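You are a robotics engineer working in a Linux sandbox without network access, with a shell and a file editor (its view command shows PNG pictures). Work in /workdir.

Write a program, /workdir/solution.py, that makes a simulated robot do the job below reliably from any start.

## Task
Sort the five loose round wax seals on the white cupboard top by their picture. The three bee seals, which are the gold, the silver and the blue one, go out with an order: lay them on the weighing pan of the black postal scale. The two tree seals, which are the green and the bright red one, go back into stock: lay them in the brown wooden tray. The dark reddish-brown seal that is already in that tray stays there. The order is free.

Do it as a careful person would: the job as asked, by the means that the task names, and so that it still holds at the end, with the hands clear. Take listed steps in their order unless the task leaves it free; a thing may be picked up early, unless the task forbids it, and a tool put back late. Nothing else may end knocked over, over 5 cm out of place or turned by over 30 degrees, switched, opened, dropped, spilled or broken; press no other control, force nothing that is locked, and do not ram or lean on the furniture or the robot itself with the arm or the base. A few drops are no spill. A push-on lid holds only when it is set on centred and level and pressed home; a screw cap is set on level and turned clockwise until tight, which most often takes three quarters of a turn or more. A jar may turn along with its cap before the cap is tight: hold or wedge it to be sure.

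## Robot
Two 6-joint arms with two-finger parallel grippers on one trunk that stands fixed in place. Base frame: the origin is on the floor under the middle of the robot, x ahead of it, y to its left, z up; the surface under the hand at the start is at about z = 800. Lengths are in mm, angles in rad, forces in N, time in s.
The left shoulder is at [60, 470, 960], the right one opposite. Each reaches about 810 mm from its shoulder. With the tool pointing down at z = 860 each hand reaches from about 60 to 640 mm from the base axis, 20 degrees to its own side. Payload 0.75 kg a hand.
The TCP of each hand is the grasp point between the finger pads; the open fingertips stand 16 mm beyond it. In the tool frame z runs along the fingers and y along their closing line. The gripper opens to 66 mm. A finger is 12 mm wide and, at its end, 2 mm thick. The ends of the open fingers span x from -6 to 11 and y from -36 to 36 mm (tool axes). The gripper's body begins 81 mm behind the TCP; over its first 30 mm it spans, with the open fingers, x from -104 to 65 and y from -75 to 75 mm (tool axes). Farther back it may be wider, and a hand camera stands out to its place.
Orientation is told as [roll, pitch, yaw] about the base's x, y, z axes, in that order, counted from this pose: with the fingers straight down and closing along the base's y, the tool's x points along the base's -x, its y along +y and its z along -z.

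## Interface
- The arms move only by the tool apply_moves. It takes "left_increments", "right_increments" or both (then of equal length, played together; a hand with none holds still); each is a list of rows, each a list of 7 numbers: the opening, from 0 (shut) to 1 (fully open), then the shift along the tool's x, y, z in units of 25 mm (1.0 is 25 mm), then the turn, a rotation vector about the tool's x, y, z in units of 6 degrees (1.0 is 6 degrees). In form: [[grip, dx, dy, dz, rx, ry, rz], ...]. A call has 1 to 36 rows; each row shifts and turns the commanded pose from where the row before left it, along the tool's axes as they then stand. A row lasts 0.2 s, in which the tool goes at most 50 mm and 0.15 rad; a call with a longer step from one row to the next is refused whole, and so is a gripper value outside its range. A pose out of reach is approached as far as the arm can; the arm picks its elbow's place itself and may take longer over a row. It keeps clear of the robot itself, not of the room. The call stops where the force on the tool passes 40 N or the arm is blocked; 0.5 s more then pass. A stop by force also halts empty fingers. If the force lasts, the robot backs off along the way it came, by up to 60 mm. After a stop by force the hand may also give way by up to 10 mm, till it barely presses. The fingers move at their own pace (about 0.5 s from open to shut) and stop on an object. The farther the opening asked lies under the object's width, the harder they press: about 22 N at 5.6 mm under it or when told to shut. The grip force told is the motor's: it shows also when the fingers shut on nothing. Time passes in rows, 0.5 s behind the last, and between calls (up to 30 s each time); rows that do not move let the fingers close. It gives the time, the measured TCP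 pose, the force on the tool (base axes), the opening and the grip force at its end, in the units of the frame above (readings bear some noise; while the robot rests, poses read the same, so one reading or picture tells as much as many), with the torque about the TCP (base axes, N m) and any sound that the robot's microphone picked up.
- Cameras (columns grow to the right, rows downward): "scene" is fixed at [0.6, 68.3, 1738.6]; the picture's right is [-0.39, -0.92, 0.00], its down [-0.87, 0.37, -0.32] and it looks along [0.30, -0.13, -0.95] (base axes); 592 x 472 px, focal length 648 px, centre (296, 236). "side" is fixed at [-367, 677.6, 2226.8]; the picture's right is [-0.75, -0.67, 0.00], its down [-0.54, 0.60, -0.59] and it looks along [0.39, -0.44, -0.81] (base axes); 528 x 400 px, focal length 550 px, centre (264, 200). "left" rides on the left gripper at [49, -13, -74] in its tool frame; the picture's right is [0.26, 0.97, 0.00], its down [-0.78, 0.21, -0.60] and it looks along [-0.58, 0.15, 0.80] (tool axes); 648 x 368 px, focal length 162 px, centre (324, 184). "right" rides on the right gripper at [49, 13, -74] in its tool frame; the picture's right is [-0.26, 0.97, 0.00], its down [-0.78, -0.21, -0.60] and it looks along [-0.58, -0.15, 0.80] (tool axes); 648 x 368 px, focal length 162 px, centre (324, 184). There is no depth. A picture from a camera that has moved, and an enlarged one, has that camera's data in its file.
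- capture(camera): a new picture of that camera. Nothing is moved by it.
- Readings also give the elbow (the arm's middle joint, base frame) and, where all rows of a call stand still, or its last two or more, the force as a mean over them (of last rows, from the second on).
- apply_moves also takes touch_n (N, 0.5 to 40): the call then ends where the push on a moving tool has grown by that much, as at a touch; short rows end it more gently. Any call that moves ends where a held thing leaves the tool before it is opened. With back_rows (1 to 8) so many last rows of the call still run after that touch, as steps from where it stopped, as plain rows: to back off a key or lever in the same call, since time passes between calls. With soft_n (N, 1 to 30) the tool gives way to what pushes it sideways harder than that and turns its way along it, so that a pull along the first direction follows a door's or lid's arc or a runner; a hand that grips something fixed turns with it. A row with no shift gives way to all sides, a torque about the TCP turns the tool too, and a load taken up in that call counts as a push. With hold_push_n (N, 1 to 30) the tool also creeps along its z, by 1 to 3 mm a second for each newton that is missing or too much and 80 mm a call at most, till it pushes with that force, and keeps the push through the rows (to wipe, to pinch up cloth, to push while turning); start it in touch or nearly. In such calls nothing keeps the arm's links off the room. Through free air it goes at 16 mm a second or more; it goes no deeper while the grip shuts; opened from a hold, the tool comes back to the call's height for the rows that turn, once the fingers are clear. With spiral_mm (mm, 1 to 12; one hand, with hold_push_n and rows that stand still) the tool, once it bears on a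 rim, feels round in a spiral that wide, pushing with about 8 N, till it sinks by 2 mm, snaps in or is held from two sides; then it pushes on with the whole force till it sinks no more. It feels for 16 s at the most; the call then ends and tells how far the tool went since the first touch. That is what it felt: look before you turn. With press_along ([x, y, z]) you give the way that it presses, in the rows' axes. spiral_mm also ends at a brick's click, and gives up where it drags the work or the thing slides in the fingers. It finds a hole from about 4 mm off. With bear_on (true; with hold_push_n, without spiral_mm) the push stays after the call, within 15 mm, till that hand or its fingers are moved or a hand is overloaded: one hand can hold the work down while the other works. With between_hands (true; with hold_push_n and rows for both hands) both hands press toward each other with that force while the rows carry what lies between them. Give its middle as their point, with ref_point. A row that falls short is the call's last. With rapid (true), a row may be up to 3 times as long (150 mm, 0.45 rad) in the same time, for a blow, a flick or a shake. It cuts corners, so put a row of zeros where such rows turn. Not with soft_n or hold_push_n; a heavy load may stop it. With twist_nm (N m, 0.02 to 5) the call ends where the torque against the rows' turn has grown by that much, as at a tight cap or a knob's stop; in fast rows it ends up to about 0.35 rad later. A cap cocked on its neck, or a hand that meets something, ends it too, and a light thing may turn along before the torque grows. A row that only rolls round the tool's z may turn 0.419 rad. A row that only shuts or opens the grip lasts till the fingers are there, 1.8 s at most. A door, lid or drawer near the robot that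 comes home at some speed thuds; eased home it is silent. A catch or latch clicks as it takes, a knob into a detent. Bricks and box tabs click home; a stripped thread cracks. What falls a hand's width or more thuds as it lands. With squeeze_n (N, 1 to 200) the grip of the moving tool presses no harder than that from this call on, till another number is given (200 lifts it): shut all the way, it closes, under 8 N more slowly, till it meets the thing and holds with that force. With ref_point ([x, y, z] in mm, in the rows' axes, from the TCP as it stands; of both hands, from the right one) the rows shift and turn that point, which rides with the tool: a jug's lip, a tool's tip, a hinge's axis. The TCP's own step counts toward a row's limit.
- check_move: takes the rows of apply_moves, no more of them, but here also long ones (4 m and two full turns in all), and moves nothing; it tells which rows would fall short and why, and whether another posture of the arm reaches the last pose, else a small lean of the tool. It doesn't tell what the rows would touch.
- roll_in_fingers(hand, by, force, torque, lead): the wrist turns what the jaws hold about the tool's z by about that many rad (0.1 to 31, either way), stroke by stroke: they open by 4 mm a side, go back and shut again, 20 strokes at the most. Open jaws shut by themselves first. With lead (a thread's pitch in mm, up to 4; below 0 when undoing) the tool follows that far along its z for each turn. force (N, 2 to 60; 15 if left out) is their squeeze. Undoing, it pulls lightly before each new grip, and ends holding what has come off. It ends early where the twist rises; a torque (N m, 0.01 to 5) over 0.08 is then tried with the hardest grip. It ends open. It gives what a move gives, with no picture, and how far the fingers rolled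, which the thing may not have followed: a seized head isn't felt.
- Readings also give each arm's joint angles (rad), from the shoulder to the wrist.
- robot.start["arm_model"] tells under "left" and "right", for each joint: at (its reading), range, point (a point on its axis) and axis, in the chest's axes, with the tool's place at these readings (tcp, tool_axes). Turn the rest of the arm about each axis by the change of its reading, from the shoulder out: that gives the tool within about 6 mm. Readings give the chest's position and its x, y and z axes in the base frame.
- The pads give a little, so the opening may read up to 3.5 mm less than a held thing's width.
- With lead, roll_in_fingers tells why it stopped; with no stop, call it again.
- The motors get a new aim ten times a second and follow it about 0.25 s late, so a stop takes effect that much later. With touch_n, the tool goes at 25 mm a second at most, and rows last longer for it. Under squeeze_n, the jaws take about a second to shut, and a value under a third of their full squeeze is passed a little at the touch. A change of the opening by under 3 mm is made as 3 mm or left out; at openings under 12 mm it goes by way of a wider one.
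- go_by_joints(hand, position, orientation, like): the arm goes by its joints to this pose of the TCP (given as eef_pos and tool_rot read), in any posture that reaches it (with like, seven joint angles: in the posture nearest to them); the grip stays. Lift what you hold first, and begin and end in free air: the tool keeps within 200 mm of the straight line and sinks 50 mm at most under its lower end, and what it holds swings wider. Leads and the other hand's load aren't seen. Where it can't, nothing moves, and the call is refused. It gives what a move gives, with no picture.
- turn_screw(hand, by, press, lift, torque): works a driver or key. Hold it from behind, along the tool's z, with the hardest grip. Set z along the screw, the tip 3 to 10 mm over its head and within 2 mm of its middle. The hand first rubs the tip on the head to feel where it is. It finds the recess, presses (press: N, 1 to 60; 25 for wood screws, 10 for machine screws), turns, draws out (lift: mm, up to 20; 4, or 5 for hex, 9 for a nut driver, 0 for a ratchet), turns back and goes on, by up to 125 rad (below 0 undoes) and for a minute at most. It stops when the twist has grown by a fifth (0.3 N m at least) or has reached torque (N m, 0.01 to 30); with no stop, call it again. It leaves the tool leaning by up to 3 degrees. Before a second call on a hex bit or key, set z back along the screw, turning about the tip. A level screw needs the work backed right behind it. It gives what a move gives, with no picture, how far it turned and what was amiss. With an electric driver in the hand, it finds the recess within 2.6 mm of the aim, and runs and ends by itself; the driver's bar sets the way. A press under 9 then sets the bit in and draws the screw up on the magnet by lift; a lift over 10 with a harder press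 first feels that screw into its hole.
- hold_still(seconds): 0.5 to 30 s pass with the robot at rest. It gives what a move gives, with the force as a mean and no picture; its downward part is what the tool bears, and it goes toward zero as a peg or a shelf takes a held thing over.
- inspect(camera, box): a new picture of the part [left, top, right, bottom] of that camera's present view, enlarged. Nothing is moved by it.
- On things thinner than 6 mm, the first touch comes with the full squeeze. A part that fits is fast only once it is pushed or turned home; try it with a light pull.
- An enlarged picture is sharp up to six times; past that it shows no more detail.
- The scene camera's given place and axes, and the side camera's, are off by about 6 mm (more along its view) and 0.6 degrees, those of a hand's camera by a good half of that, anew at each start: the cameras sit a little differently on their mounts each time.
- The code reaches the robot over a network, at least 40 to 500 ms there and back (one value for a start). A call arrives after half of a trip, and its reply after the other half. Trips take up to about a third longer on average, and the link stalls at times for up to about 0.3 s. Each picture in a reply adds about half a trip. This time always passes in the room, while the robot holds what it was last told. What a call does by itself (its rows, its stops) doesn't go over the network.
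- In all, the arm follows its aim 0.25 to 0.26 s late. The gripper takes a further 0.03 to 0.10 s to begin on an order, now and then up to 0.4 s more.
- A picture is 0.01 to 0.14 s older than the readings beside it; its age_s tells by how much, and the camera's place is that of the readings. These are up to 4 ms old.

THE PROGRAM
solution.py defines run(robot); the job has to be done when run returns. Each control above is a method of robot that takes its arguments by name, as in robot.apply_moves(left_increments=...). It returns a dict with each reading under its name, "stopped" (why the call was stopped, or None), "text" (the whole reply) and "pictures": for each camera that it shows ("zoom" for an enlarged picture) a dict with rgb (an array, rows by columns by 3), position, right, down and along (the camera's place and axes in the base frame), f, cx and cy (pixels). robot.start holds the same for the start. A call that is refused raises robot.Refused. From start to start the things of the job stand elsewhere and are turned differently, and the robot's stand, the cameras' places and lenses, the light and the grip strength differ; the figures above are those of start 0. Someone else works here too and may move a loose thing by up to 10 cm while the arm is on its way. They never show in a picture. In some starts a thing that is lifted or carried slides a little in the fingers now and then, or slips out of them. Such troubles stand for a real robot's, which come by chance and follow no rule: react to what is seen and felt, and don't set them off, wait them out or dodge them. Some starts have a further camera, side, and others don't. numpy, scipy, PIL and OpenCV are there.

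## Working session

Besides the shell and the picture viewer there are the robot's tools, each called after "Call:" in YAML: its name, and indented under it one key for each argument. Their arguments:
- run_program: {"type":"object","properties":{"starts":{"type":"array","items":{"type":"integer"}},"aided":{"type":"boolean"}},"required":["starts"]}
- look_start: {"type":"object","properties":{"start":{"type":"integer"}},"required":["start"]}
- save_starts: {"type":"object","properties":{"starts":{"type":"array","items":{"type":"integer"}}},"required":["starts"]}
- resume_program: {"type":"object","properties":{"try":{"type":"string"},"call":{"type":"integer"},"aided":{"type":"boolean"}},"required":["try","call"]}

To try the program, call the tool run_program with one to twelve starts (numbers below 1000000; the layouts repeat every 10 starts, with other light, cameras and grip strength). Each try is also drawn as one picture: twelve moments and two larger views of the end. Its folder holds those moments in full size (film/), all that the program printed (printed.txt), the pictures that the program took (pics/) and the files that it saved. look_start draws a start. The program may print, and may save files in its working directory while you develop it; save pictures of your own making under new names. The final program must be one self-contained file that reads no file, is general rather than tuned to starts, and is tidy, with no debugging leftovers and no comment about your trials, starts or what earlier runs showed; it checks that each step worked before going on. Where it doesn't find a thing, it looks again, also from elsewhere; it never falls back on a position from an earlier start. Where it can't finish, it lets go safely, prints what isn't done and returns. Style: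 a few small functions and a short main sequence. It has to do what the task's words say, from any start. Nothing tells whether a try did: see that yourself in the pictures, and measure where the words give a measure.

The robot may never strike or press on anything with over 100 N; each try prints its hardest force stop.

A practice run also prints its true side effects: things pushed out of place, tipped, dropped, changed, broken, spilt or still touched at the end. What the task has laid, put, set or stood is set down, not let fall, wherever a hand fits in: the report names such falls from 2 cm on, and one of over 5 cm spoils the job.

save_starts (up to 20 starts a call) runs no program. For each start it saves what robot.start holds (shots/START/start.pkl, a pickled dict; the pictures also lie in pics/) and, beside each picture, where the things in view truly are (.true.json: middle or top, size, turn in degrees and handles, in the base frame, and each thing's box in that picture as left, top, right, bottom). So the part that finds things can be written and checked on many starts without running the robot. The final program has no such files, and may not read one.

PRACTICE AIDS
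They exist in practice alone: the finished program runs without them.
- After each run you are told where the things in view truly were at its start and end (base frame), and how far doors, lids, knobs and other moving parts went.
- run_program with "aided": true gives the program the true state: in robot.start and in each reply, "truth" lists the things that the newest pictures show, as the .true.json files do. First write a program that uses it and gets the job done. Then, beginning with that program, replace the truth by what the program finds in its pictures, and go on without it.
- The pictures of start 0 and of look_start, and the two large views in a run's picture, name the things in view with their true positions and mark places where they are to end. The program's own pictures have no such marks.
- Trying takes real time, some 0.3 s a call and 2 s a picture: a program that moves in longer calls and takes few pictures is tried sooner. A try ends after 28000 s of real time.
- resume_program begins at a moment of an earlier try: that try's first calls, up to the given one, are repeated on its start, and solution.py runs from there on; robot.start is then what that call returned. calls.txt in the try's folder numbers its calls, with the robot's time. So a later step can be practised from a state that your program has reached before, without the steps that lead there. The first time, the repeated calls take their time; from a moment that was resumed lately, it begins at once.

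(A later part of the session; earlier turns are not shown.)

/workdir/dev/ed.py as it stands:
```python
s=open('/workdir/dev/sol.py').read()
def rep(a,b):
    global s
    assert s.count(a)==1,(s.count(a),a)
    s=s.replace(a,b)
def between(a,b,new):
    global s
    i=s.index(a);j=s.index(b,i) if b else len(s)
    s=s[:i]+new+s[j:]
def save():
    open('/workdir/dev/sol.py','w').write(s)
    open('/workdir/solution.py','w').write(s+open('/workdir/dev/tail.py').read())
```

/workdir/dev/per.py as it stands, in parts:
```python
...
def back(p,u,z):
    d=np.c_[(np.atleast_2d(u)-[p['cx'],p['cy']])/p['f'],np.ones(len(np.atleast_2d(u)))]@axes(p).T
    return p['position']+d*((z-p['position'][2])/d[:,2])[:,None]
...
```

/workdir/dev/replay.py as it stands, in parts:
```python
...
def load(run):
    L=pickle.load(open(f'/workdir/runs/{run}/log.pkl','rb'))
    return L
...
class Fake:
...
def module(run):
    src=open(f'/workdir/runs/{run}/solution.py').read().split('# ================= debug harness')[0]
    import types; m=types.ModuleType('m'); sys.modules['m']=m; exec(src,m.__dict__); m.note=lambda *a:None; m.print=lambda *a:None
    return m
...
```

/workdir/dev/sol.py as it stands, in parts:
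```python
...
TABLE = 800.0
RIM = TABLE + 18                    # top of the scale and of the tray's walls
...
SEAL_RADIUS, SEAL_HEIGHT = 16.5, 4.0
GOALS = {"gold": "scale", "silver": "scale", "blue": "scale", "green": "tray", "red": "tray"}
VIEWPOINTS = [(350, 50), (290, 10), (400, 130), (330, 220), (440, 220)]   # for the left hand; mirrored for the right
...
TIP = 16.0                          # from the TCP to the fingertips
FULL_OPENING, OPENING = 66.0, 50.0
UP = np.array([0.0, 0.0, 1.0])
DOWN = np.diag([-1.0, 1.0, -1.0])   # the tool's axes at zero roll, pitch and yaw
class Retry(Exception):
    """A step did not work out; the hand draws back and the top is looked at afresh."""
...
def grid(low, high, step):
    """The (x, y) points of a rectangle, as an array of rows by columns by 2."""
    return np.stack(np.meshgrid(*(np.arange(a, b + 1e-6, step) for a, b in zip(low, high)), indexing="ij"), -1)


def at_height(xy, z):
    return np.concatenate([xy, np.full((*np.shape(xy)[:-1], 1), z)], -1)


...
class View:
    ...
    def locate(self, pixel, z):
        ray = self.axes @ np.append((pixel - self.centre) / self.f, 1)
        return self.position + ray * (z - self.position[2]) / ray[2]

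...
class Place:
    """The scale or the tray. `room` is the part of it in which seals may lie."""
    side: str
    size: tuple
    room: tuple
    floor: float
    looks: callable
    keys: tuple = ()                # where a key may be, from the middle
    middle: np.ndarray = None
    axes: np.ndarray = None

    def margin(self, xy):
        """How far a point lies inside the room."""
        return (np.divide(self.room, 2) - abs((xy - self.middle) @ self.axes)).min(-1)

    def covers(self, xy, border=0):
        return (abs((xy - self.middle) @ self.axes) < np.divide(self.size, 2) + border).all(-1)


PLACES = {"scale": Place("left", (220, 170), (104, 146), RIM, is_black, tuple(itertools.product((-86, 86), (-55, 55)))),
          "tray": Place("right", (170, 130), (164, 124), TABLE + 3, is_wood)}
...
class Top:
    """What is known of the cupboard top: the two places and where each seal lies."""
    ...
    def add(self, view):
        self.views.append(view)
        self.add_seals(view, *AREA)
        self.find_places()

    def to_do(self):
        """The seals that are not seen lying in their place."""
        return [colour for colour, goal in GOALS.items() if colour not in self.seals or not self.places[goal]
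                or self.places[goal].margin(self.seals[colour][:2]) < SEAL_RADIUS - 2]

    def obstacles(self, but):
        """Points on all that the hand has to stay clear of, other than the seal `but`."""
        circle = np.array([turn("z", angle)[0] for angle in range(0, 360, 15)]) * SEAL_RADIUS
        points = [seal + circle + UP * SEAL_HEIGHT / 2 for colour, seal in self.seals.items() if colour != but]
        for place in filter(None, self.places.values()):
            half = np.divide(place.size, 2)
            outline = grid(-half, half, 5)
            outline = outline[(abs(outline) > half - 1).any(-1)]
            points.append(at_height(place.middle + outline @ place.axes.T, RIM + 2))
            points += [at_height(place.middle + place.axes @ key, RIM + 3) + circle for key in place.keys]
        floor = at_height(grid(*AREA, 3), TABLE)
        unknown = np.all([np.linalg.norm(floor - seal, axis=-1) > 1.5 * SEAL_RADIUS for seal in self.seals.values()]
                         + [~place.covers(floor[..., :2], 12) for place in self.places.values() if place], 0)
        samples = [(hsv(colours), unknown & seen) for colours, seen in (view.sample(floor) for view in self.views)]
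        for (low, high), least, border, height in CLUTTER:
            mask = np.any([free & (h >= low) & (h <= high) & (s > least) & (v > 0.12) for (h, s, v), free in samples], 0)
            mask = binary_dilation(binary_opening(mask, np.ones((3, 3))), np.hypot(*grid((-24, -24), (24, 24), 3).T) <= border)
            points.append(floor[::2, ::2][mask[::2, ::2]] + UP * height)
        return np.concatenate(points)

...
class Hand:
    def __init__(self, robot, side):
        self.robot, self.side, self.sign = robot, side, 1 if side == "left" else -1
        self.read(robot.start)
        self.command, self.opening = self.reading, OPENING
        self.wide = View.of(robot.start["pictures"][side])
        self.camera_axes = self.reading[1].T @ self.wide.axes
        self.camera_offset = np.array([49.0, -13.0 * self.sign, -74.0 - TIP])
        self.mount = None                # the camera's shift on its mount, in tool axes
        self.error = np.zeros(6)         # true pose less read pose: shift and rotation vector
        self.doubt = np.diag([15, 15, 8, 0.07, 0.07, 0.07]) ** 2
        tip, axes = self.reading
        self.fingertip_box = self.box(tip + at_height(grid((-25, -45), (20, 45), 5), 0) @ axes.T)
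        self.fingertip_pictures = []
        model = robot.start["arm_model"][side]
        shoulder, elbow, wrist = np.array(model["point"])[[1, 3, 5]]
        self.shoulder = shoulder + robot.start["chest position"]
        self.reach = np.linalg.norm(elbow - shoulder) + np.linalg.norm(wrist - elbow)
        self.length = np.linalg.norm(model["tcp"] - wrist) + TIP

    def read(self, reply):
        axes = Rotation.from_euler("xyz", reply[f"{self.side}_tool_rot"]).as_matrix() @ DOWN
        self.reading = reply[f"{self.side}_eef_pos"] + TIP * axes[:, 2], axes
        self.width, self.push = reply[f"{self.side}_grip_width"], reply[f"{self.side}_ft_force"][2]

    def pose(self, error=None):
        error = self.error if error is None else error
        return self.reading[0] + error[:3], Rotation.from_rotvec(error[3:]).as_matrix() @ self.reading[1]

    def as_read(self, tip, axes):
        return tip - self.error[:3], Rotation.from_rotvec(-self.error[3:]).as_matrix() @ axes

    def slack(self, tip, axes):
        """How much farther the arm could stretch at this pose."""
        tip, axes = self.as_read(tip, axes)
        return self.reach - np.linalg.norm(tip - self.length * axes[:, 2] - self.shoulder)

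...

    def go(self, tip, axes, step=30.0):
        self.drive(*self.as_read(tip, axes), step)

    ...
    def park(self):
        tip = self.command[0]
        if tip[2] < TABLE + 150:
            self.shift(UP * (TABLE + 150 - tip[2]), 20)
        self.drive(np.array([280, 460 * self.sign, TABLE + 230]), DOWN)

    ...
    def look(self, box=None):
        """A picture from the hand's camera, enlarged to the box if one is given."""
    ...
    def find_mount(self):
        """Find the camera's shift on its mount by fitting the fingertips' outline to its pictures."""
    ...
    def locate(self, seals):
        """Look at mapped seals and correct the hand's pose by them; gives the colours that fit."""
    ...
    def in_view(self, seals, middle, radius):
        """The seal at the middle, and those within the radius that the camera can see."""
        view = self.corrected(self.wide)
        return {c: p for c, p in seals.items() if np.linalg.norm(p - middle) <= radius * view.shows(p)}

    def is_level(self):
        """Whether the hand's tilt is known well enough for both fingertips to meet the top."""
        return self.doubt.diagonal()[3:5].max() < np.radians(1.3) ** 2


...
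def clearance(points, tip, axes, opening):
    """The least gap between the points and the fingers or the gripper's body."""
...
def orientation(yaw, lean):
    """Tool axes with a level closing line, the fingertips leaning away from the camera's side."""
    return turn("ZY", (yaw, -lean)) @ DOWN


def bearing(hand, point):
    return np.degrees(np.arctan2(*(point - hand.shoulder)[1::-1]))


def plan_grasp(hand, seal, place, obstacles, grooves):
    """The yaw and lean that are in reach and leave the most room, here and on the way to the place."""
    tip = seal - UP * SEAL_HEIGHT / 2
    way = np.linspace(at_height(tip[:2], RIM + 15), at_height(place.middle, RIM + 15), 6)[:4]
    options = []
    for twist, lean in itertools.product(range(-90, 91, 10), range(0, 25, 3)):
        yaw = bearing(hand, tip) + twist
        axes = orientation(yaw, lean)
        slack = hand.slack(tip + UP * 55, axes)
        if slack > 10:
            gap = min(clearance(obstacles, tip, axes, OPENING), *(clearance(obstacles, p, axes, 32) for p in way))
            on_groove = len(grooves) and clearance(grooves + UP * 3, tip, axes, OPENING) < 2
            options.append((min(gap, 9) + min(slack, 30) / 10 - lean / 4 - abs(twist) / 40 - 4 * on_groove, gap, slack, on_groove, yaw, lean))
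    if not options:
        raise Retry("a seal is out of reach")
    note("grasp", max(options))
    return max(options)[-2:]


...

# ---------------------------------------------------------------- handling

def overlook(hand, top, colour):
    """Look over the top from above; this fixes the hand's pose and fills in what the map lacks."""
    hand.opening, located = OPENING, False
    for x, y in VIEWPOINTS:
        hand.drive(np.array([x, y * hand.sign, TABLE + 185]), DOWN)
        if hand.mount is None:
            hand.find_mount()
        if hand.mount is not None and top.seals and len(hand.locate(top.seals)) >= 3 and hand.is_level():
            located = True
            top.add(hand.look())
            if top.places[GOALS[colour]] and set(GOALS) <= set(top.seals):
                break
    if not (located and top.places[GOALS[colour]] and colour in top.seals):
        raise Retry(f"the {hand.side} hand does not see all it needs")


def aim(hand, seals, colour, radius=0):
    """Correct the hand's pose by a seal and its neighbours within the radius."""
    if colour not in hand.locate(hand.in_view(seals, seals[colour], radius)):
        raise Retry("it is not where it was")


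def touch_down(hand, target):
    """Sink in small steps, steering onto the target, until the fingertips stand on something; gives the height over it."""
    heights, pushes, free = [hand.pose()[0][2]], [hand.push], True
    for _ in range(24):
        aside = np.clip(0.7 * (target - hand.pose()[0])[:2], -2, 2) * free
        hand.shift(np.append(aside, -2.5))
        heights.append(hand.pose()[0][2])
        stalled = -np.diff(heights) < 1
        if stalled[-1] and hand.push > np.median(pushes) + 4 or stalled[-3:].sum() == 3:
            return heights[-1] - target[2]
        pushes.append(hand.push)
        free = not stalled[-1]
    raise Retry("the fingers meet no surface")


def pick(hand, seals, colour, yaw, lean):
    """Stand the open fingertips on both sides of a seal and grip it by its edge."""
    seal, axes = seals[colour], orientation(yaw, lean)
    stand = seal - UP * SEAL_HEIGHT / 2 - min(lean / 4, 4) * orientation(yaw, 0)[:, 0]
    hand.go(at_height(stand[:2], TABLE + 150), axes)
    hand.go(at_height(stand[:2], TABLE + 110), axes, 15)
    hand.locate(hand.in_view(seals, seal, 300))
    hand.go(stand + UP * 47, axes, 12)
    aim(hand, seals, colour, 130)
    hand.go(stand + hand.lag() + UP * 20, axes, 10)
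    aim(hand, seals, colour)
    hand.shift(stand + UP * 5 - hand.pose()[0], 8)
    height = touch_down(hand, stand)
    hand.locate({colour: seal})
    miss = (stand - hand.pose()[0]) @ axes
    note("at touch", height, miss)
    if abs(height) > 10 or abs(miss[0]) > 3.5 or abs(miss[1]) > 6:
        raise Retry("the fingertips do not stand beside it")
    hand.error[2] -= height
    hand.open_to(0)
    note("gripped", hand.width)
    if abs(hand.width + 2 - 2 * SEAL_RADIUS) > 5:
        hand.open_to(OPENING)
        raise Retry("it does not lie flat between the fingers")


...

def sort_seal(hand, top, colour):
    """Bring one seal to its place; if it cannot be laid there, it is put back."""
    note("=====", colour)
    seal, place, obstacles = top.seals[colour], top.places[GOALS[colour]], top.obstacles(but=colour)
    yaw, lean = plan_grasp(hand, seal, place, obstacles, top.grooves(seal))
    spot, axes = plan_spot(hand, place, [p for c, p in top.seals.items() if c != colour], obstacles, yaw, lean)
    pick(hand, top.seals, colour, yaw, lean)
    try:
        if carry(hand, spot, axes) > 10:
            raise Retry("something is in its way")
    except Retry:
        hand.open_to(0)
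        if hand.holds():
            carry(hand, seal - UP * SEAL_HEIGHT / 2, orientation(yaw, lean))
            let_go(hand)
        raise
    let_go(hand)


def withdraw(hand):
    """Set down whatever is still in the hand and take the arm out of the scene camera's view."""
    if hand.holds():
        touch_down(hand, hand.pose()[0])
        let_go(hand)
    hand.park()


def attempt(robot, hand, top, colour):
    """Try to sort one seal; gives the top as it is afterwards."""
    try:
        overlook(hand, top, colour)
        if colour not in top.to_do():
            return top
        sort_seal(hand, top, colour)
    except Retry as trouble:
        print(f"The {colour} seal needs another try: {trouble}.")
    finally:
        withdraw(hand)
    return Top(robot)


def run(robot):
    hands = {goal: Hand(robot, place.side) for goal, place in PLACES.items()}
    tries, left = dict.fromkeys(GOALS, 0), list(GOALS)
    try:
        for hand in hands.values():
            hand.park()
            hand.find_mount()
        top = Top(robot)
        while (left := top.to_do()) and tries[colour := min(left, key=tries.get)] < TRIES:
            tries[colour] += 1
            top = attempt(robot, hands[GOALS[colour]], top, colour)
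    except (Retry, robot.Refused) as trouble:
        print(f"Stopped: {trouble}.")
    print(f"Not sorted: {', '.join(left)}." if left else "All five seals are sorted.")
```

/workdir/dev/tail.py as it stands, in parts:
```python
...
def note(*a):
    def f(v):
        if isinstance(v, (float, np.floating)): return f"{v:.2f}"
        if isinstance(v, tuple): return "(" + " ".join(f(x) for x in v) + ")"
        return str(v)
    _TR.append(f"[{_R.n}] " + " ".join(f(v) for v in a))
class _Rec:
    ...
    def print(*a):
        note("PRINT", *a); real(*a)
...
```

```bash
cd /workdir && cat > /tmp/s.py <<'EOF'
import sys,pickle,glob,numpy as np
sys.path.insert(0,'/workdir/dev')
from replay import *
from scipy.spatial.transform import Rotation
for run in ['010_start20','010_start21','009_start5','009_start9']:
    m=module(run);L=load(run);R=Fake(L);out=[]
    d=m.Hand.drive
    def drive(h,tip,axes,step=30.0):
        sl=lambda t,a:h.reach-np.linalg.norm(t-h.length*a[:,2]-h.shoulder)
        s0,s1=sl(*h.command),sl(tip,axes)
        try: d(h,tip,axes,step)
        finally: out.append((round(s1,1),R.n,round(s0,1),round(sl(*h.reading),1),L[R.n][2][h.side+'_joint angles'][3],'out of reach' in L[R.n][2]['text']))
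    m.Hand.drive=drive
    m.run(R); print(run,sorted(o for o in out if not o[-1])[:4],[o for o in out if o[-1]][:3])
h=m.Hand(R,'left');print(h.reach,h.length,h.shoulder,R.start['arm_model']['left']['range'])
EOF
python /tmp/s.py | sed 's/np.float64//g'
```

```text
010_start20 [((-2.3), 193, (13.5), (0.5), 0.246, False), ((-0.7), 213, (14.2), (0.3), 0.25, False), ((-0.1), 212, (-11.1), (14.2), 0.627, False), ((0.1), 164, (14.1), (1.5), 0.342, False)] [((-9.0), 162, (41.6), (1.0), 0.295, True), ((-9.7), 173, (41.6), (0.7), 0.286, True), ((-10.1), 182, (41.6), (0.7), 0.295, True)]
010_start21 [((-1.5), 105, (38.0), (0.5), 0.281, False), ((10.5), 106, (-1.5), (9.3), 0.55, False), ((16.4), 137, (41.5), (18.5), 0.689, False), ((16.6), 119, (25.3), (15.4), 0.648, False)] []
009_start5 [((3.4), 48, (41.7), (1.7), 0.333, False), ((10.6), 80, (41.7), (8.8), 0.532, False), ((10.7), 85, (38.1), (9.6), 0.545, False), ((11.9), 98, (68.0), (10.9), 0.578, False)] []
009_start9 [((6.7), 83, (68.0), (5.0), 0.456, False), ((8.6), 114, (41.6), (9.5), 0.552, False), ((9.9), 47, (41.4), (10.3), 0.564, False), ((19.2), 84, (6.7), (17.2), 0.677, False)] []
605.8608740170359 215.71564785965072 [ 59.9 470.1 960. ] [[-3.05433, 3.05433], [-1.81514, 1.22173], [0.0, 0.0], [0.03491, 3.10669], [-3.05433, 3.05433], [-1.8326, 2.19911], [-3.05433, 3.05433]]
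```

```bash
cd /workdir && cat > /tmp/e.py <<'EOF'
import sys; sys.path.insert(0,'dev')
from ed import *
between('    def slack(self, tip, axes):','    def go(self','''    def wrist(self, tip, axes):
        return tip - self.length * axes[:, 2] - self.shoulder

    def slack(self, tip, axes):
        """How much farther the arm could stretch with the fingertips a little above this point."""
        return self.reach - np.linalg.norm(self.wrist(*self.as_read(tip + UP * 55, axes)))

    def drive(self, tip, axes, step=30.0):
        """Move the commanded pose, in the readings' terms, in a straight line and let the arm settle."""
        wrist = self.wrist(tip, axes)
        tip = tip - wrist * max(0, 1 - self.reach / np.linalg.norm(wrist))
        start, start_axes = self.command
        shift = tip - start - TIP * (axes - start_axes)[:, 2]
        rotation = Rotation.from_matrix(start_axes.T @ axes).as_rotvec()
        count = int(min(34, 1 + max(np.linalg.norm(shift) / step, np.linalg.norm(rotation) / 0.12)))
        grip, rows = self.opening / FULL_OPENING, []
        for i in range(count):
            now = start_axes @ Rotation.from_rotvec(rotation * i / count).as_matrix()
            rows.append([grip, *(shift @ now / count / 25).tolist(), *(np.degrees(rotation) / count / 6).tolist()])
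        reply = self.robot.apply_moves(**{f"{self.side}_increments": rows + [[grip] + [0.0] * 6] * 2})
        self.read(reply)
        self.command = tip, axes
        note("drive", self.side, reply["clock"], "cmd", tip, "read", self.reading[0], "true", self.pose()[0], "tilt", np.degrees(self.pose()[1][2, :2]), "F", reply[f"{self.side}_ft_force"], "w", self.width, reply["stopped"])
        if reply["stopped"] or "out of reach" in reply["text"] or np.linalg.norm(self.reading[0] - tip) > 35:
            self.command = self.reading
            raise Retry(f"the {self.side} arm's move ended early ({reply['stopped'] or 'it fell short'})")

''')
rep('''np.linalg.norm(elbow - shoulder) + np.linalg.norm(wrist - elbow)
''','''np.linalg.norm(elbow - shoulder) + np.linalg.norm(wrist - elbow) - 8    # short of straight
''')
rep('''        self.width, self.push = reply[f"{self.side}_grip_width"], reply[f"{self.side}_ft_force"][2]
''','''        self.width, self.force = reply[f"{self.side}_grip_width"], np.array(reply[f"{self.side}_ft_force"])
''')
between('def plan_grasp(','# ---------------------------------------------------------------- handling','''def upright_slack(hand, point):
    return hand.slack(point, DOWN)


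def plan_grasp(hand, seal, place, obstacles, grooves):
    """The yaw and lean that are in reach and leave the most room, here and on the way to the place."""
    tip = seal - UP * SEAL_HEIGHT / 2
    way = np.linspace(at_height(tip[:2], RIM + 15), at_height(place.middle, RIM + 15), 6)[:4]
    options = []
    for twist, lean in itertools.product(range(-90, 91, 10), range(0, 31, 3)):
        yaw = bearing(hand, tip) + twist
        axes = orientation(yaw, lean)
        slack = hand.slack(tip, axes)
        if slack > 4:
            gap = min(clearance(obstacles, tip, axes, OPENING), *(clearance(obstacles, p, axes, 32) for p in way))
            on_groove = len(grooves) and clearance(grooves + UP * 3, tip, axes, OPENING) < 2
            options.append((min(gap, 9) + min(slack, 25) / 10 - lean / 4 - abs(twist) / 40 - 4 * on_groove, gap, slack, on_groove, yaw, lean))
    if not options:
        raise Retry("it is out of reach")
    note("grasp", max(options))
    return max(options)[-2:]


def plan_spot(hand, place, seals, obstacles, yaw, lean):
    """Where to lay a seal: well inside the place and clear of the others, leaving room for more."""
    half = np.divide(place.room, 2) - SEAL_RADIUS - 14
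    options = []
    near = obstacles[np.linalg.norm(obstacles[:, :2] - place.middle, axis=1) < 220]
    for xy in place.middle + grid(-half, half, 7).reshape(-1, 2) @ place.axes.T:
        tip = at_height(xy, place.floor)
        apart = min([np.linalg.norm(xy - seal[:2]) - 2 * SEAL_RADIUS for seal in seals] + [99])
        for twist in range(-90, 91, 15):
            axes = orientation(bearing(hand, tip) + twist, lean)
            if hand.slack(tip, axes) > 8 and (not place.taker or place.taker.slack(tip, DOWN) > -10):
                gap = min(clearance(near, tip, axes, 42), apart)
                options.append((min(gap, 16) - abs(bearing(hand, tip) + twist - yaw) / 60 + np.linalg.norm(xy - place.middle) / 100, gap, tip, axes))
    if not options:
        raise Retry("there is no spot for it within reach")
    best = max(options, key=lambda option: option[0])
    note("spot", best[:3])
    return best[2:]


''')
rep('''def upright_slack(hand, point):
    return hand.slack(point, DOWN)


''','')
rep('''    """The scale or the tray. `room` is the part of it in which seals may lie."""
    side: str
''','''    """The scale, the tray or the free top between them. `room` is the part in which seals may lie."""
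    side: str
''')
rep('''    axes: np.ndarray = None

''','''    axes: np.ndarray = None
    taker: "Hand" = None            # a hand that has to reach what is laid here

''')
rep('''    def obstacles(self, but):''','''    def midway(self, taker):
        """The part of the top between the two places, where one hand can pass a seal to the other."""
        if not all(self.places.values()):
            raise Retry("the scale or the tray is not seen")
        middle = np.mean([place.middle for place in self.places.values()], 0) - [15, 0]
        return Place(None, None, (140, 200), TABLE, None, middle=middle, axes=np.eye(2), taker=taker)

    def obstacles(self, but):''')
between('def overlook(','def aim(','''def overlook(hand, top, colour):
    """Look over the top from above; this fixes the hand's pose and fills in what the map lacks."""
    hand.opening, located = OPENING, False
    for x, y in VIEWPOINTS:
        hand.drive(np.array([x, y * hand.sign, TABLE + 185]), DOWN)
        if hand.mount is None:
            hand.find_mount()
        if hand.mount is not None and top.seals and len(hand.locate(top.seals)) >= (2 if hand.is_level() else 3):
            located = True
            top.add(hand.look())
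            if hand.is_level() and top.places[GOALS[colour]] and set(GOALS) <= set(top.seals):
                break
    if not (located and top.places[GOALS[colour]] and colour in top.seals):
        raise Retry(f"the {hand.side} hand does not see all it needs")


''')
between('    heights, pushes, free =','def pick(','''    heights, forces, free = [hand.pose()[0][2]], [hand.force], True
    for _ in range(24):
        aside = np.clip(0.7 * (target - hand.pose()[0])[:2], -2, 2) * free
        hand.shift(np.append(aside, -2.5))
        heights.append(hand.pose()[0][2])
        stalled, push = -np.diff(heights) < 1, hand.force - np.median(forces, 0)
        if stalled[-1] and push[2] > 4 or stalled[-3:].sum() == 3:
            return heights[-1] - target[2]
        forces.append(hand.force)
        free = not stalled[-1] and np.linalg.norm(push) < 5
    raise Retry("the fingers meet no surface")


''')
rep('''    hand.go(at_height(stand[:2], TABLE + 150), axes)
    hand.go(at_height(stand[:2], TABLE + 110), axes, 15)
    hand.locate(hand.in_view(seals, seal, 300))
    hand.go(stand + UP * 47, axes, 12)
''','''    back = axes[:, 2] / axes[2, 2]
    hand.go(stand + back * 150, axes)
    hand.go(stand + back * 110, axes, 15)
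    hand.locate(hand.in_view(seals, seal, 300))
    hand.go(stand + back * 47, axes, 12)
''')
rep('''def sort_seal(hand, top, colour):
    """Bring one seal to its place; if it cannot be laid there, it is put back."""
    note("=====", colour)
    seal, place, obstacles = top.seals[colour], top.places[GOALS[colour]], top.obstacles(but=colour)
''','''def move_seal(hand, top, colour, place):
    """Bring one seal to a place; if it cannot be laid there, it is put back."""
    note("=====", colour)
    seal, obstacles = top.seals[colour], top.obstacles(but=colour)
''')
between('def attempt(','def run(','''def attempt(robot, hands, top, colour):
    """Try to sort one seal, or to bring it into its hand's reach; gives the top as it is afterwards."""
    hand, helper = sorted(hands, key=lambda hand: hand.side != PLACES[GOALS[colour]].side)
    try:
        overlook(hand, top, colour)
        if colour not in top.to_do():
            return top
        seal, place = top.seals[colour], top.places[GOALS[colour]]
        if hand.slack(seal, DOWN) < min(-25, helper.slack(seal, DOWN) - 20):
            hand.park()
            hand, place = helper, top.midway(taker=hand)
            overlook(hand, top, colour)
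        move_seal(hand, top, colour, place)
    except Retry as trouble:
        print(f"The {colour} seal needs another try: {trouble}.")
    finally:
        withdraw(hand)
    return Top(robot)


''')
rep('''    hands = {goal: Hand(robot, place.side) for goal, place in PLACES.items()}
''','''    hands = [Hand(robot, "left"), Hand(robot, "right")]
''')
rep('for hand in hands.values():','for hand in hands:')
rep('attempt(robot, hands[GOALS[colour]], top, colour)','attempt(robot, hands, top, colour)')
save()
EOF
python /tmp/e.py; python -c "import solution"
```

```text
(no output)
```

Call:
run_program:
  starts: [20,23]
  aided: true

```text
start 20: the program ran to its end; ended at 269 s after 191 calls; force stops 0; side effects: none; picture: runs/011_start20/film.png
truly, at the start (base frame, mm): bee wax seal middle [314.0, 47.0, 802.0], turned -59.0 degrees; postal scale pan top [378.0, 170.0, 818.0], turned -90.0 degrees; bee wax seal middle [320.0, 0.0, 802.0], turned -1.0 degrees; bee wax seal middle [423.0, 23.0, 802.0], turned -167.0 degrees; tree wax seal middle [269.0, -72.0, 802.0], turned 14.0 degrees; wax seal tray top [359.0, -225.0, 803.0], turned 175.0 degrees; tree wax seal middle [378.0, -68.0, 802.0], turned 130.0 degrees; postal scale middle [360.0, 170.0, 809.0], turned -90.0 degrees; postal scale tare button middle [274.0, 115.0, 819.0], slid to -0.0 (shut 0.0, open 2.0); wax pellet middle [379.0, 351.0, 805.0], turned -39.0 degrees; wax pellet middle [401.0, 354.0, 805.0], turned 29.0 degrees; wax pellet middle [419.0, 356.0, 805.0], turned 97.0 degrees; wax pellet middle [381.0, 373.0, 805.0], turned -56.0 degrees; wax pellet middle [399.0, 374.0, 805.0], turned 12.0 degrees; wax pellet middle [421.0, 372.0, 805.0], turned 80.0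 degrees; wax pellet tray middle [400.0, 380.0, 806.0], turned -90.0 degrees
truly, at the end (base frame, mm): bee wax seal middle [380.0, 212.0, 820.0], turned -57.0 degrees; postal scale pan top [378.0, 170.0, 818.0], turned -90.0 degrees; bee wax seal middle [378.0, 156.0, 820.0], turned -95.0 degrees; bee wax seal middle [336.0, 131.0, 820.0], turned -168.0 degrees; tree wax seal middle [332.0, -206.0, 805.0], turned 25.0 degrees; wax seal tray top [360.0, -231.0, 803.0], turned 175.0 degrees; tree wax seal middle [393.0, -222.0, 805.0], turned 132.0 degrees; bee seal die middle [300.0, 460.0, 844.0], turned -90.0 degrees; sponge middle [340.0, -400.0, 816.0]; wax pellet middle [384.0, 407.0, 805.0], turned -90.0 degrees; stone tile middle [310.0, 570.0, 804.0], turned -90.0 degrees; wax pellet middle [383.0, 392.0, 805.0], turned -73.0 degrees; wax pellet middle [397.0, 404.0, 805.0], turned -22.0 degrees; wax pellet middle [381.0, 373.0, 805.0], turned -56.0 degrees; wax pellet middle [397.0, 389.0, 805.0], turned -5.0 degrees; wax warmer switch middle [439.0, 510.0, 822.0], turned to 8.0 degrees (shut 8.0, open -8.0)
truly, parts that move: postal scale tare button slides from 0 (shut) to 2 (open) mm: -0 at the start, -0 to -0 on the way, -0 at the end; wax warmer switch turns from 8 (shut) to -8 (open) degrees: 8 at the start, 8 to 8 on the way, 8 at the end; spray bottle trigger turns from 0 (shut) to 20 (open) degrees: -0 at the start, -0 to -0 on the way, -0 at the end; right supply cupboard door turns from 0 (shut) to 108 (open) degrees: 0 at the start, 0 to 0 on the way, 0 at the end
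The silver seal needs another try: it is not where it was.
All five seals are sorted.

start 23: the program ran to its end; ended at 296 s after 177 calls; force stops 0; side effects: none; picture: runs/011_start23/film.png
truly, at the start (base frame, mm): bee wax seal middle [301.0, 71.0, 802.0], turned 70.0 degrees; postal scale pan top [378.0, 220.0, 818.0], turned -90.0 degrees; bee wax seal middle [286.0, 19.0, 802.0], turned 108.0 degrees; bee wax seal middle [360.0, 35.0, 802.0], turned -66.0 degrees; tree wax seal middle [270.0, -154.0, 802.0], turned 8.0 degrees; wax seal tray top [393.0, -205.0, 803.0], turned -91.0 degrees; tree wax seal middle [328.0, -18.0, 802.0], turned 21.0 degrees; postal scale middle [360.0, 220.0, 809.0], turned -90.0 degrees; wax seal tray middle [393.0, -205.0, 809.0], turned -91.0 degrees; wax pellet middle [419.0, 406.0, 805.0], turned 97.0 degrees; wax pellet middle [401.0, 404.0, 805.0], turned 29.0 degrees; paste tin middle [590.0, 300.0, 811.0], turned -90.0 degrees; tree wax seal middle [421.0, -214.0, 805.0], turned 109.0 degrees; wax pellet middle [379.0, 401.0, 805.0], turned -39.0 degrees; wax pellet middle [421.0, 422.0, 805.0], turned 80.0 degrees; wax pellet middle [399.0, 424.0, 805.0], turned 12.0 degrees
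truly, at the end (base frame, mm): bee wax seal middle [382.0, 180.0, 820.0], turned 70.0 degrees; postal scale pan top [378.0, 220.0, 818.0], turned -90.0 degrees; bee wax seal middle [385.0, 264.0, 820.0], turned 112.0 degrees; bee wax seal middle [343.0, 208.0, 820.0], turned -69.0 degrees; tree wax seal middle [371.0, -239.0, 805.0], turned -11.0 degrees; wax seal tray top [392.0, -208.0, 803.0], turned -90.0 degrees; tree wax seal middle [404.0, -168.0, 805.0], turned 33.0 degrees; bee seal die middle [300.0, 510.0, 844.0], turned -90.0 degrees; sponge middle [340.0, -350.0, 816.0]; wax pellet middle [384.0, 457.0, 805.0], turned -90.0 degrees; wax pellet middle [383.0, 442.0, 805.0], turned -73.0 degrees; wax pellet middle [381.0, 423.0, 805.0], turned -56.0 degrees; wax pellet middle [379.0, 401.0, 805.0], turned -39.0 degrees; wax pellet middle [397.0, 454.0, 805.0], turned -22.0 degrees; wax pellet middle [397.0, 439.0, 805.0], turned -5.0 degrees; wax pellet middle [399.0, 424.0, 805.0], turned 12.0 degrees
truly, parts that move: postal scale tare button slides from 0 (shut) to 2 (open) mm: -0 at the start, -0 to -0 on the way, -0 at the end; spray bottle trigger turns from 0 (shut) to 20 (open) degrees: -0 at the start, -0 to -0 on the way, -0 at the end; right supply cupboard door turns from 0 (shut) to 108 (open) degrees: 0 at the start, 0 to 0 on the way, 0 at the end; wax warmer switch turns from 8 (shut) to -8 (open) degrees: 8 at the start, 8 to 8 on the way, 8 at the end; left supply cupboard door turns from 0 (shut) to 108 (open) degrees: 0 at the start, 0 to 0 on the way, 0 at the end
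All five seals are sorted.
```

```bash
cd /workdir && cat > dev/exp_relay.py <<'EOF'

_run0 = _run
def _run(robot):
    global plan_grasp
    hands = {s: Hand(robot, s) for s in ("left", "right")}
    for h in hands.values():
        h.park(); h.find_mount()
    pg = plan_grasp
    for colour, side, xy, lean in [("green", "right", (535, -45), 24), ("blue", "right", (440, -55), 0), ("red", "left", (395, 85), 0)]:
        top = Top(robot); dx = top.places["scale"].middle[0] - 360
        h = hands[side]
        plan_grasp = lambda *a: (pg(*a)[0], pg(*a)[1]) if not lean else (bearing(h, top.seals[colour]), lean)
        try:
            overlook(h, top, colour)
            move_seal(h, top, colour, Place(None, None, (76, 76), TABLE, None, middle=np.array(xy, float), axes=np.eye(2)))
        except Retry as e:
            print("setup", e)
        withdraw(h)
    plan_grasp = pg
    note("===== SETUP DONE")
    global Hand_
    real = Hand
    globals()["Hand"] = lambda robot, side: hands[side]
    _run0(robot)
EOF
cat dev/sol.py dev/tail.py dev/exp_relay.py > solution.py; sed -i 's/^    global Hand_$//' solution.py; python -c "import solution"
```

```text
(no output)
```

Call:
run_program:
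  starts: [32,46]
  aided: true

```text
start 32: the program ran to its end; ended at 947 s after 662 calls; force stops 0; side effects: none; picture: runs/012_start32/film.png
truly, at the start (base frame, mm): bee wax seal middle [329.0, 99.0, 802.0], turned 27.0 degrees; postal scale pan top [378.0, 220.0, 818.0], turned -90.0 degrees; bee wax seal middle [270.0, 50.0, 802.0], turned 92.0 degrees; bee wax seal middle [364.0, 17.0, 802.0], turned -164.0 degrees; tree wax seal middle [312.0, -52.0, 802.0], turned -176.0 degrees; wax seal tray top [394.0, -177.0, 803.0], turned 105.0 degrees; tree wax seal middle [389.0, -26.0, 802.0], turned -15.0 degrees; tree wax seal middle [364.0, -176.0, 805.0], turned -55.0 degrees; wax seal tray middle [394.0, -177.0, 809.0], turned 105.0 degrees; postal scale middle [360.0, 220.0, 809.0], turned -90.0 degrees; mug middle [515.0, 45.0, 847.0], turned 180.0 degrees; postal scale tare button middle [274.0, 165.0, 819.0], slid to -0.0 (shut 0.0, open 2.0); paste brush middle [510.0, -180.0, 806.0], turned -90.0 degrees; wax pellet tray middle [400.0, 430.0, 806.0], turned -90.0 degrees; paste tin middle [590.0, 300.0, 811.0], turned -90.0 degrees; dye dish middle [595.0, 170.0, 815.0], turned -90.0 degrees
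truly, at the end (base frame, mm): bee wax seal middle [329.0, 99.0, 802.0], turned 27.0 degrees; postal scale pan top [378.0, 220.0, 818.0], turned -90.0 degrees; bee wax seal middle [270.0, 51.0, 802.0], turned 91.0 degrees; bee wax seal middle [320.0, -43.0, 802.0], turned -164.0 degrees; tree wax seal middle [388.0, 83.0, 802.0], turned -130.0 degrees; wax seal tray top [394.0, -177.0, 803.0], turned 105.0 degrees; tree wax seal middle [546.0, -45.0, 802.0], turned 5.0 degrees; mug middle [520.0, 50.0, 847.0], turned 179.0 degrees; paste brush middle [510.0, -180.0, 806.0], turned -90.0 degrees; bee seal die middle [300.0, 510.0, 844.0], turned -90.0 degrees; wax seal tray middle [394.0, -177.0, 809.0], turned 105.0 degrees; tree wax seal middle [364.0, -176.0, 805.0], turned -55.0 degrees; dye dish middle [595.0, 170.0, 815.0], turned -90.0 degrees; wax pellet tray middle [400.0, 430.0, 806.0], turned -90.0 degrees; spray bottle trigger middle [580.0, -319.0, 980.0], turned to -0.0 degrees (shut 0.0, open 20.0); stone tile middle [310.0, 620.0, 804.0], turned -90.0 degrees
truly, parts that move: postal scale tare button slides from 0 (shut) to 2 (open) mm: -0 at the start, -0 to -0 on the way, -0 at the end; wax warmer switch turns from 8 (shut) to -8 (open) degrees: 8 at the start, 8 to 8 on the way, 8 at the end; spray bottle trigger turns from 0 (shut) to 20 (open) degrees: -0 at the start, -0 to -0 on the way, -0 at the end; right supply cupboard door turns from 0 (shut) to 108 (open) degrees: 0 at the start, 0 to 0 on the way, 0 at the end
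The gold seal needs another try: the fingertips do not stand beside it.
The silver seal needs another try: the fingertips do not stand beside it.
The green seal needs another try: the fingertips do not stand beside it.
The red seal needs another try: the fingertips do not stand beside it.
The gold seal needs another try: the fingertips do not stand beside it.
The silver seal needs another try: the fingertips do not stand beside it.
The blue seal needs another try: the fingertips do not stand beside it.
The green seal needs another try: the fingertips do not stand beside it.
The red seal needs another try: the fingertips do not stand beside it.
The gold seal needs another try: the fingertips do not stand beside it.
The silver seal needs another try: the fingertips do not stand beside it.
The blue seal needs another try: the fingertips do not stand beside it.
The green seal needs another try: the fingertips do not stand beside it.
The red seal needs another try: the fingertips do not stand beside it.
The gold seal needs another try: the fingertips do not stand beside it.
The silver seal needs another try: the fingertips do not stand beside it.
The blue seal needs another try: the fingertips do not stand beside it.
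The green seal needs another try: the right arm's move ended early (it fell short).
Stopped: the right arm's move ended early (it fell short).
Not sorted: gold, silver, blue, green, red.

start 46: the program ran to its end; ended at 792 s after 546 calls; force stops 1, the hardest at 40 N; side effects: none; picture: runs/012_start46/film.png
truly, at the start (base frame, mm): bee wax seal middle [285.0, 96.0, 802.0], turned -127.0 degrees; postal scale pan top [378.0, 220.0, 818.0], turned -90.0 degrees; bee wax seal middle [268.0, 48.0, 802.0], turned 1.0 degrees; bee wax seal middle [358.0, 78.0, 802.0], turned 34.0 degrees; tree wax seal middle [295.0, -28.0, 802.0], turned -14.0 degrees; wax seal tray top [344.0, -206.0, 803.0], turned -94.0 degrees; tree wax seal middle [340.0, -49.0, 802.0], turned -41.0 degrees; postal scale middle [360.0, 220.0, 809.0], turned -90.0 degrees; postal scale tare button middle [274.0, 165.0, 819.0], slid to -0.0 (shut 0.0, open 2.0); wax seal tray middle [344.0, -206.0, 809.0], turned -94.0 degrees; tree wax seal middle [372.0, -217.0, 805.0], turned 106.0 degrees; wax pellet middle [401.0, 404.0, 805.0], turned 29.0 degrees; paste brush middle [510.0, -180.0, 806.0], turned -90.0 degrees; wax pellet tray middle [400.0, 430.0, 806.0], turned -90.0 degrees; sponge middle [340.0, -350.0, 816.0]; mug middle [515.0, 45.0, 847.0], turned 180.0 degrees
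truly, at the end (base frame, mm): bee wax seal middle [383.0, 184.0, 820.0], turned -131.0 degrees; postal scale pan top [378.0, 220.0, 818.0], turned -90.0 degrees; bee wax seal middle [271.0, 48.0, 802.0], turned 2.0 degrees; bee wax seal middle [386.0, 269.0, 820.0], turned 16.0 degrees; tree wax seal middle [384.0, 82.0, 802.0], turned -28.0 degrees; wax seal tray top [343.0, -206.0, 803.0], turned -94.0 degrees; tree wax seal middle [355.0, -162.0, 805.0], turned -20.0 degrees; bee seal die middle [300.0, 510.0, 844.0], turned -90.0 degrees; sponge middle [340.0, -350.0, 816.0]; wax pellet middle [384.0, 457.0, 805.0], turned -90.0 degrees; wax pellet middle [383.0, 442.0, 805.0], turned -73.0 degrees; wax pellet middle [381.0, 423.0, 805.0], turned -56.0 degrees; wax pellet middle [379.0, 401.0, 805.0], turned -39.0 degrees; wax pellet middle [397.0, 454.0, 805.0], turned -22.0 degrees; wax pellet middle [397.0, 439.0, 805.0], turned -5.0 degrees; wax pellet middle [399.0, 424.0, 805.0], turned 12.0 degrees
truly, parts that move: postal scale tare button slides from 0 (shut) to 2 (open) mm: -0 at the start, -0 to -0 on the way, -0 at the end; wax warmer switch turns from 8 (shut) to -8 (open) degrees: 8 at the start, 8 to 8 on the way, 8 at the end; spray bottle trigger turns from 0 (shut) to 20 (open) degrees: -0 at the start, -0 to -0 on the way, -0 at the end; right supply cupboard door turns from 0 (shut) to 108 (open) degrees: 0 at the start, 0 to 0 on the way, 0 at the end
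setup the fingertips do not stand beside it
The silver seal needs another try: the left arm's move ended early (stopped in row 1 (left hand): the force on the tool passed its limit at 40 N (the readings are from after the stop); the commanded pose is now the measured one).
The red seal needs another try: the fingertips do not stand beside it.
The silver seal needs another try: the fingertips do not stand beside it.
The red seal needs another try: the fingertips do not stand beside it.
The silver seal needs another try: the fingertips do not stand beside it.
The red seal needs another try: the fingertips do not stand beside it.
The silver seal needs another try: the fingertips do not stand beside it.
The red seal needs another try: the fingertips do not stand beside it.
The silver seal needs another try: the fingertips do not stand beside it.
The red seal needs another try: the fingertips do not stand beside it.
The silver seal needs another try: the fingertips do not stand beside it.
The red seal needs another try: the fingertips do not stand beside it.
The silver seal needs another try: the fingertips do not stand beside it.
The red seal needs another try: the fingertips do not stand beside it.
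Not sorted: silver, red.
```

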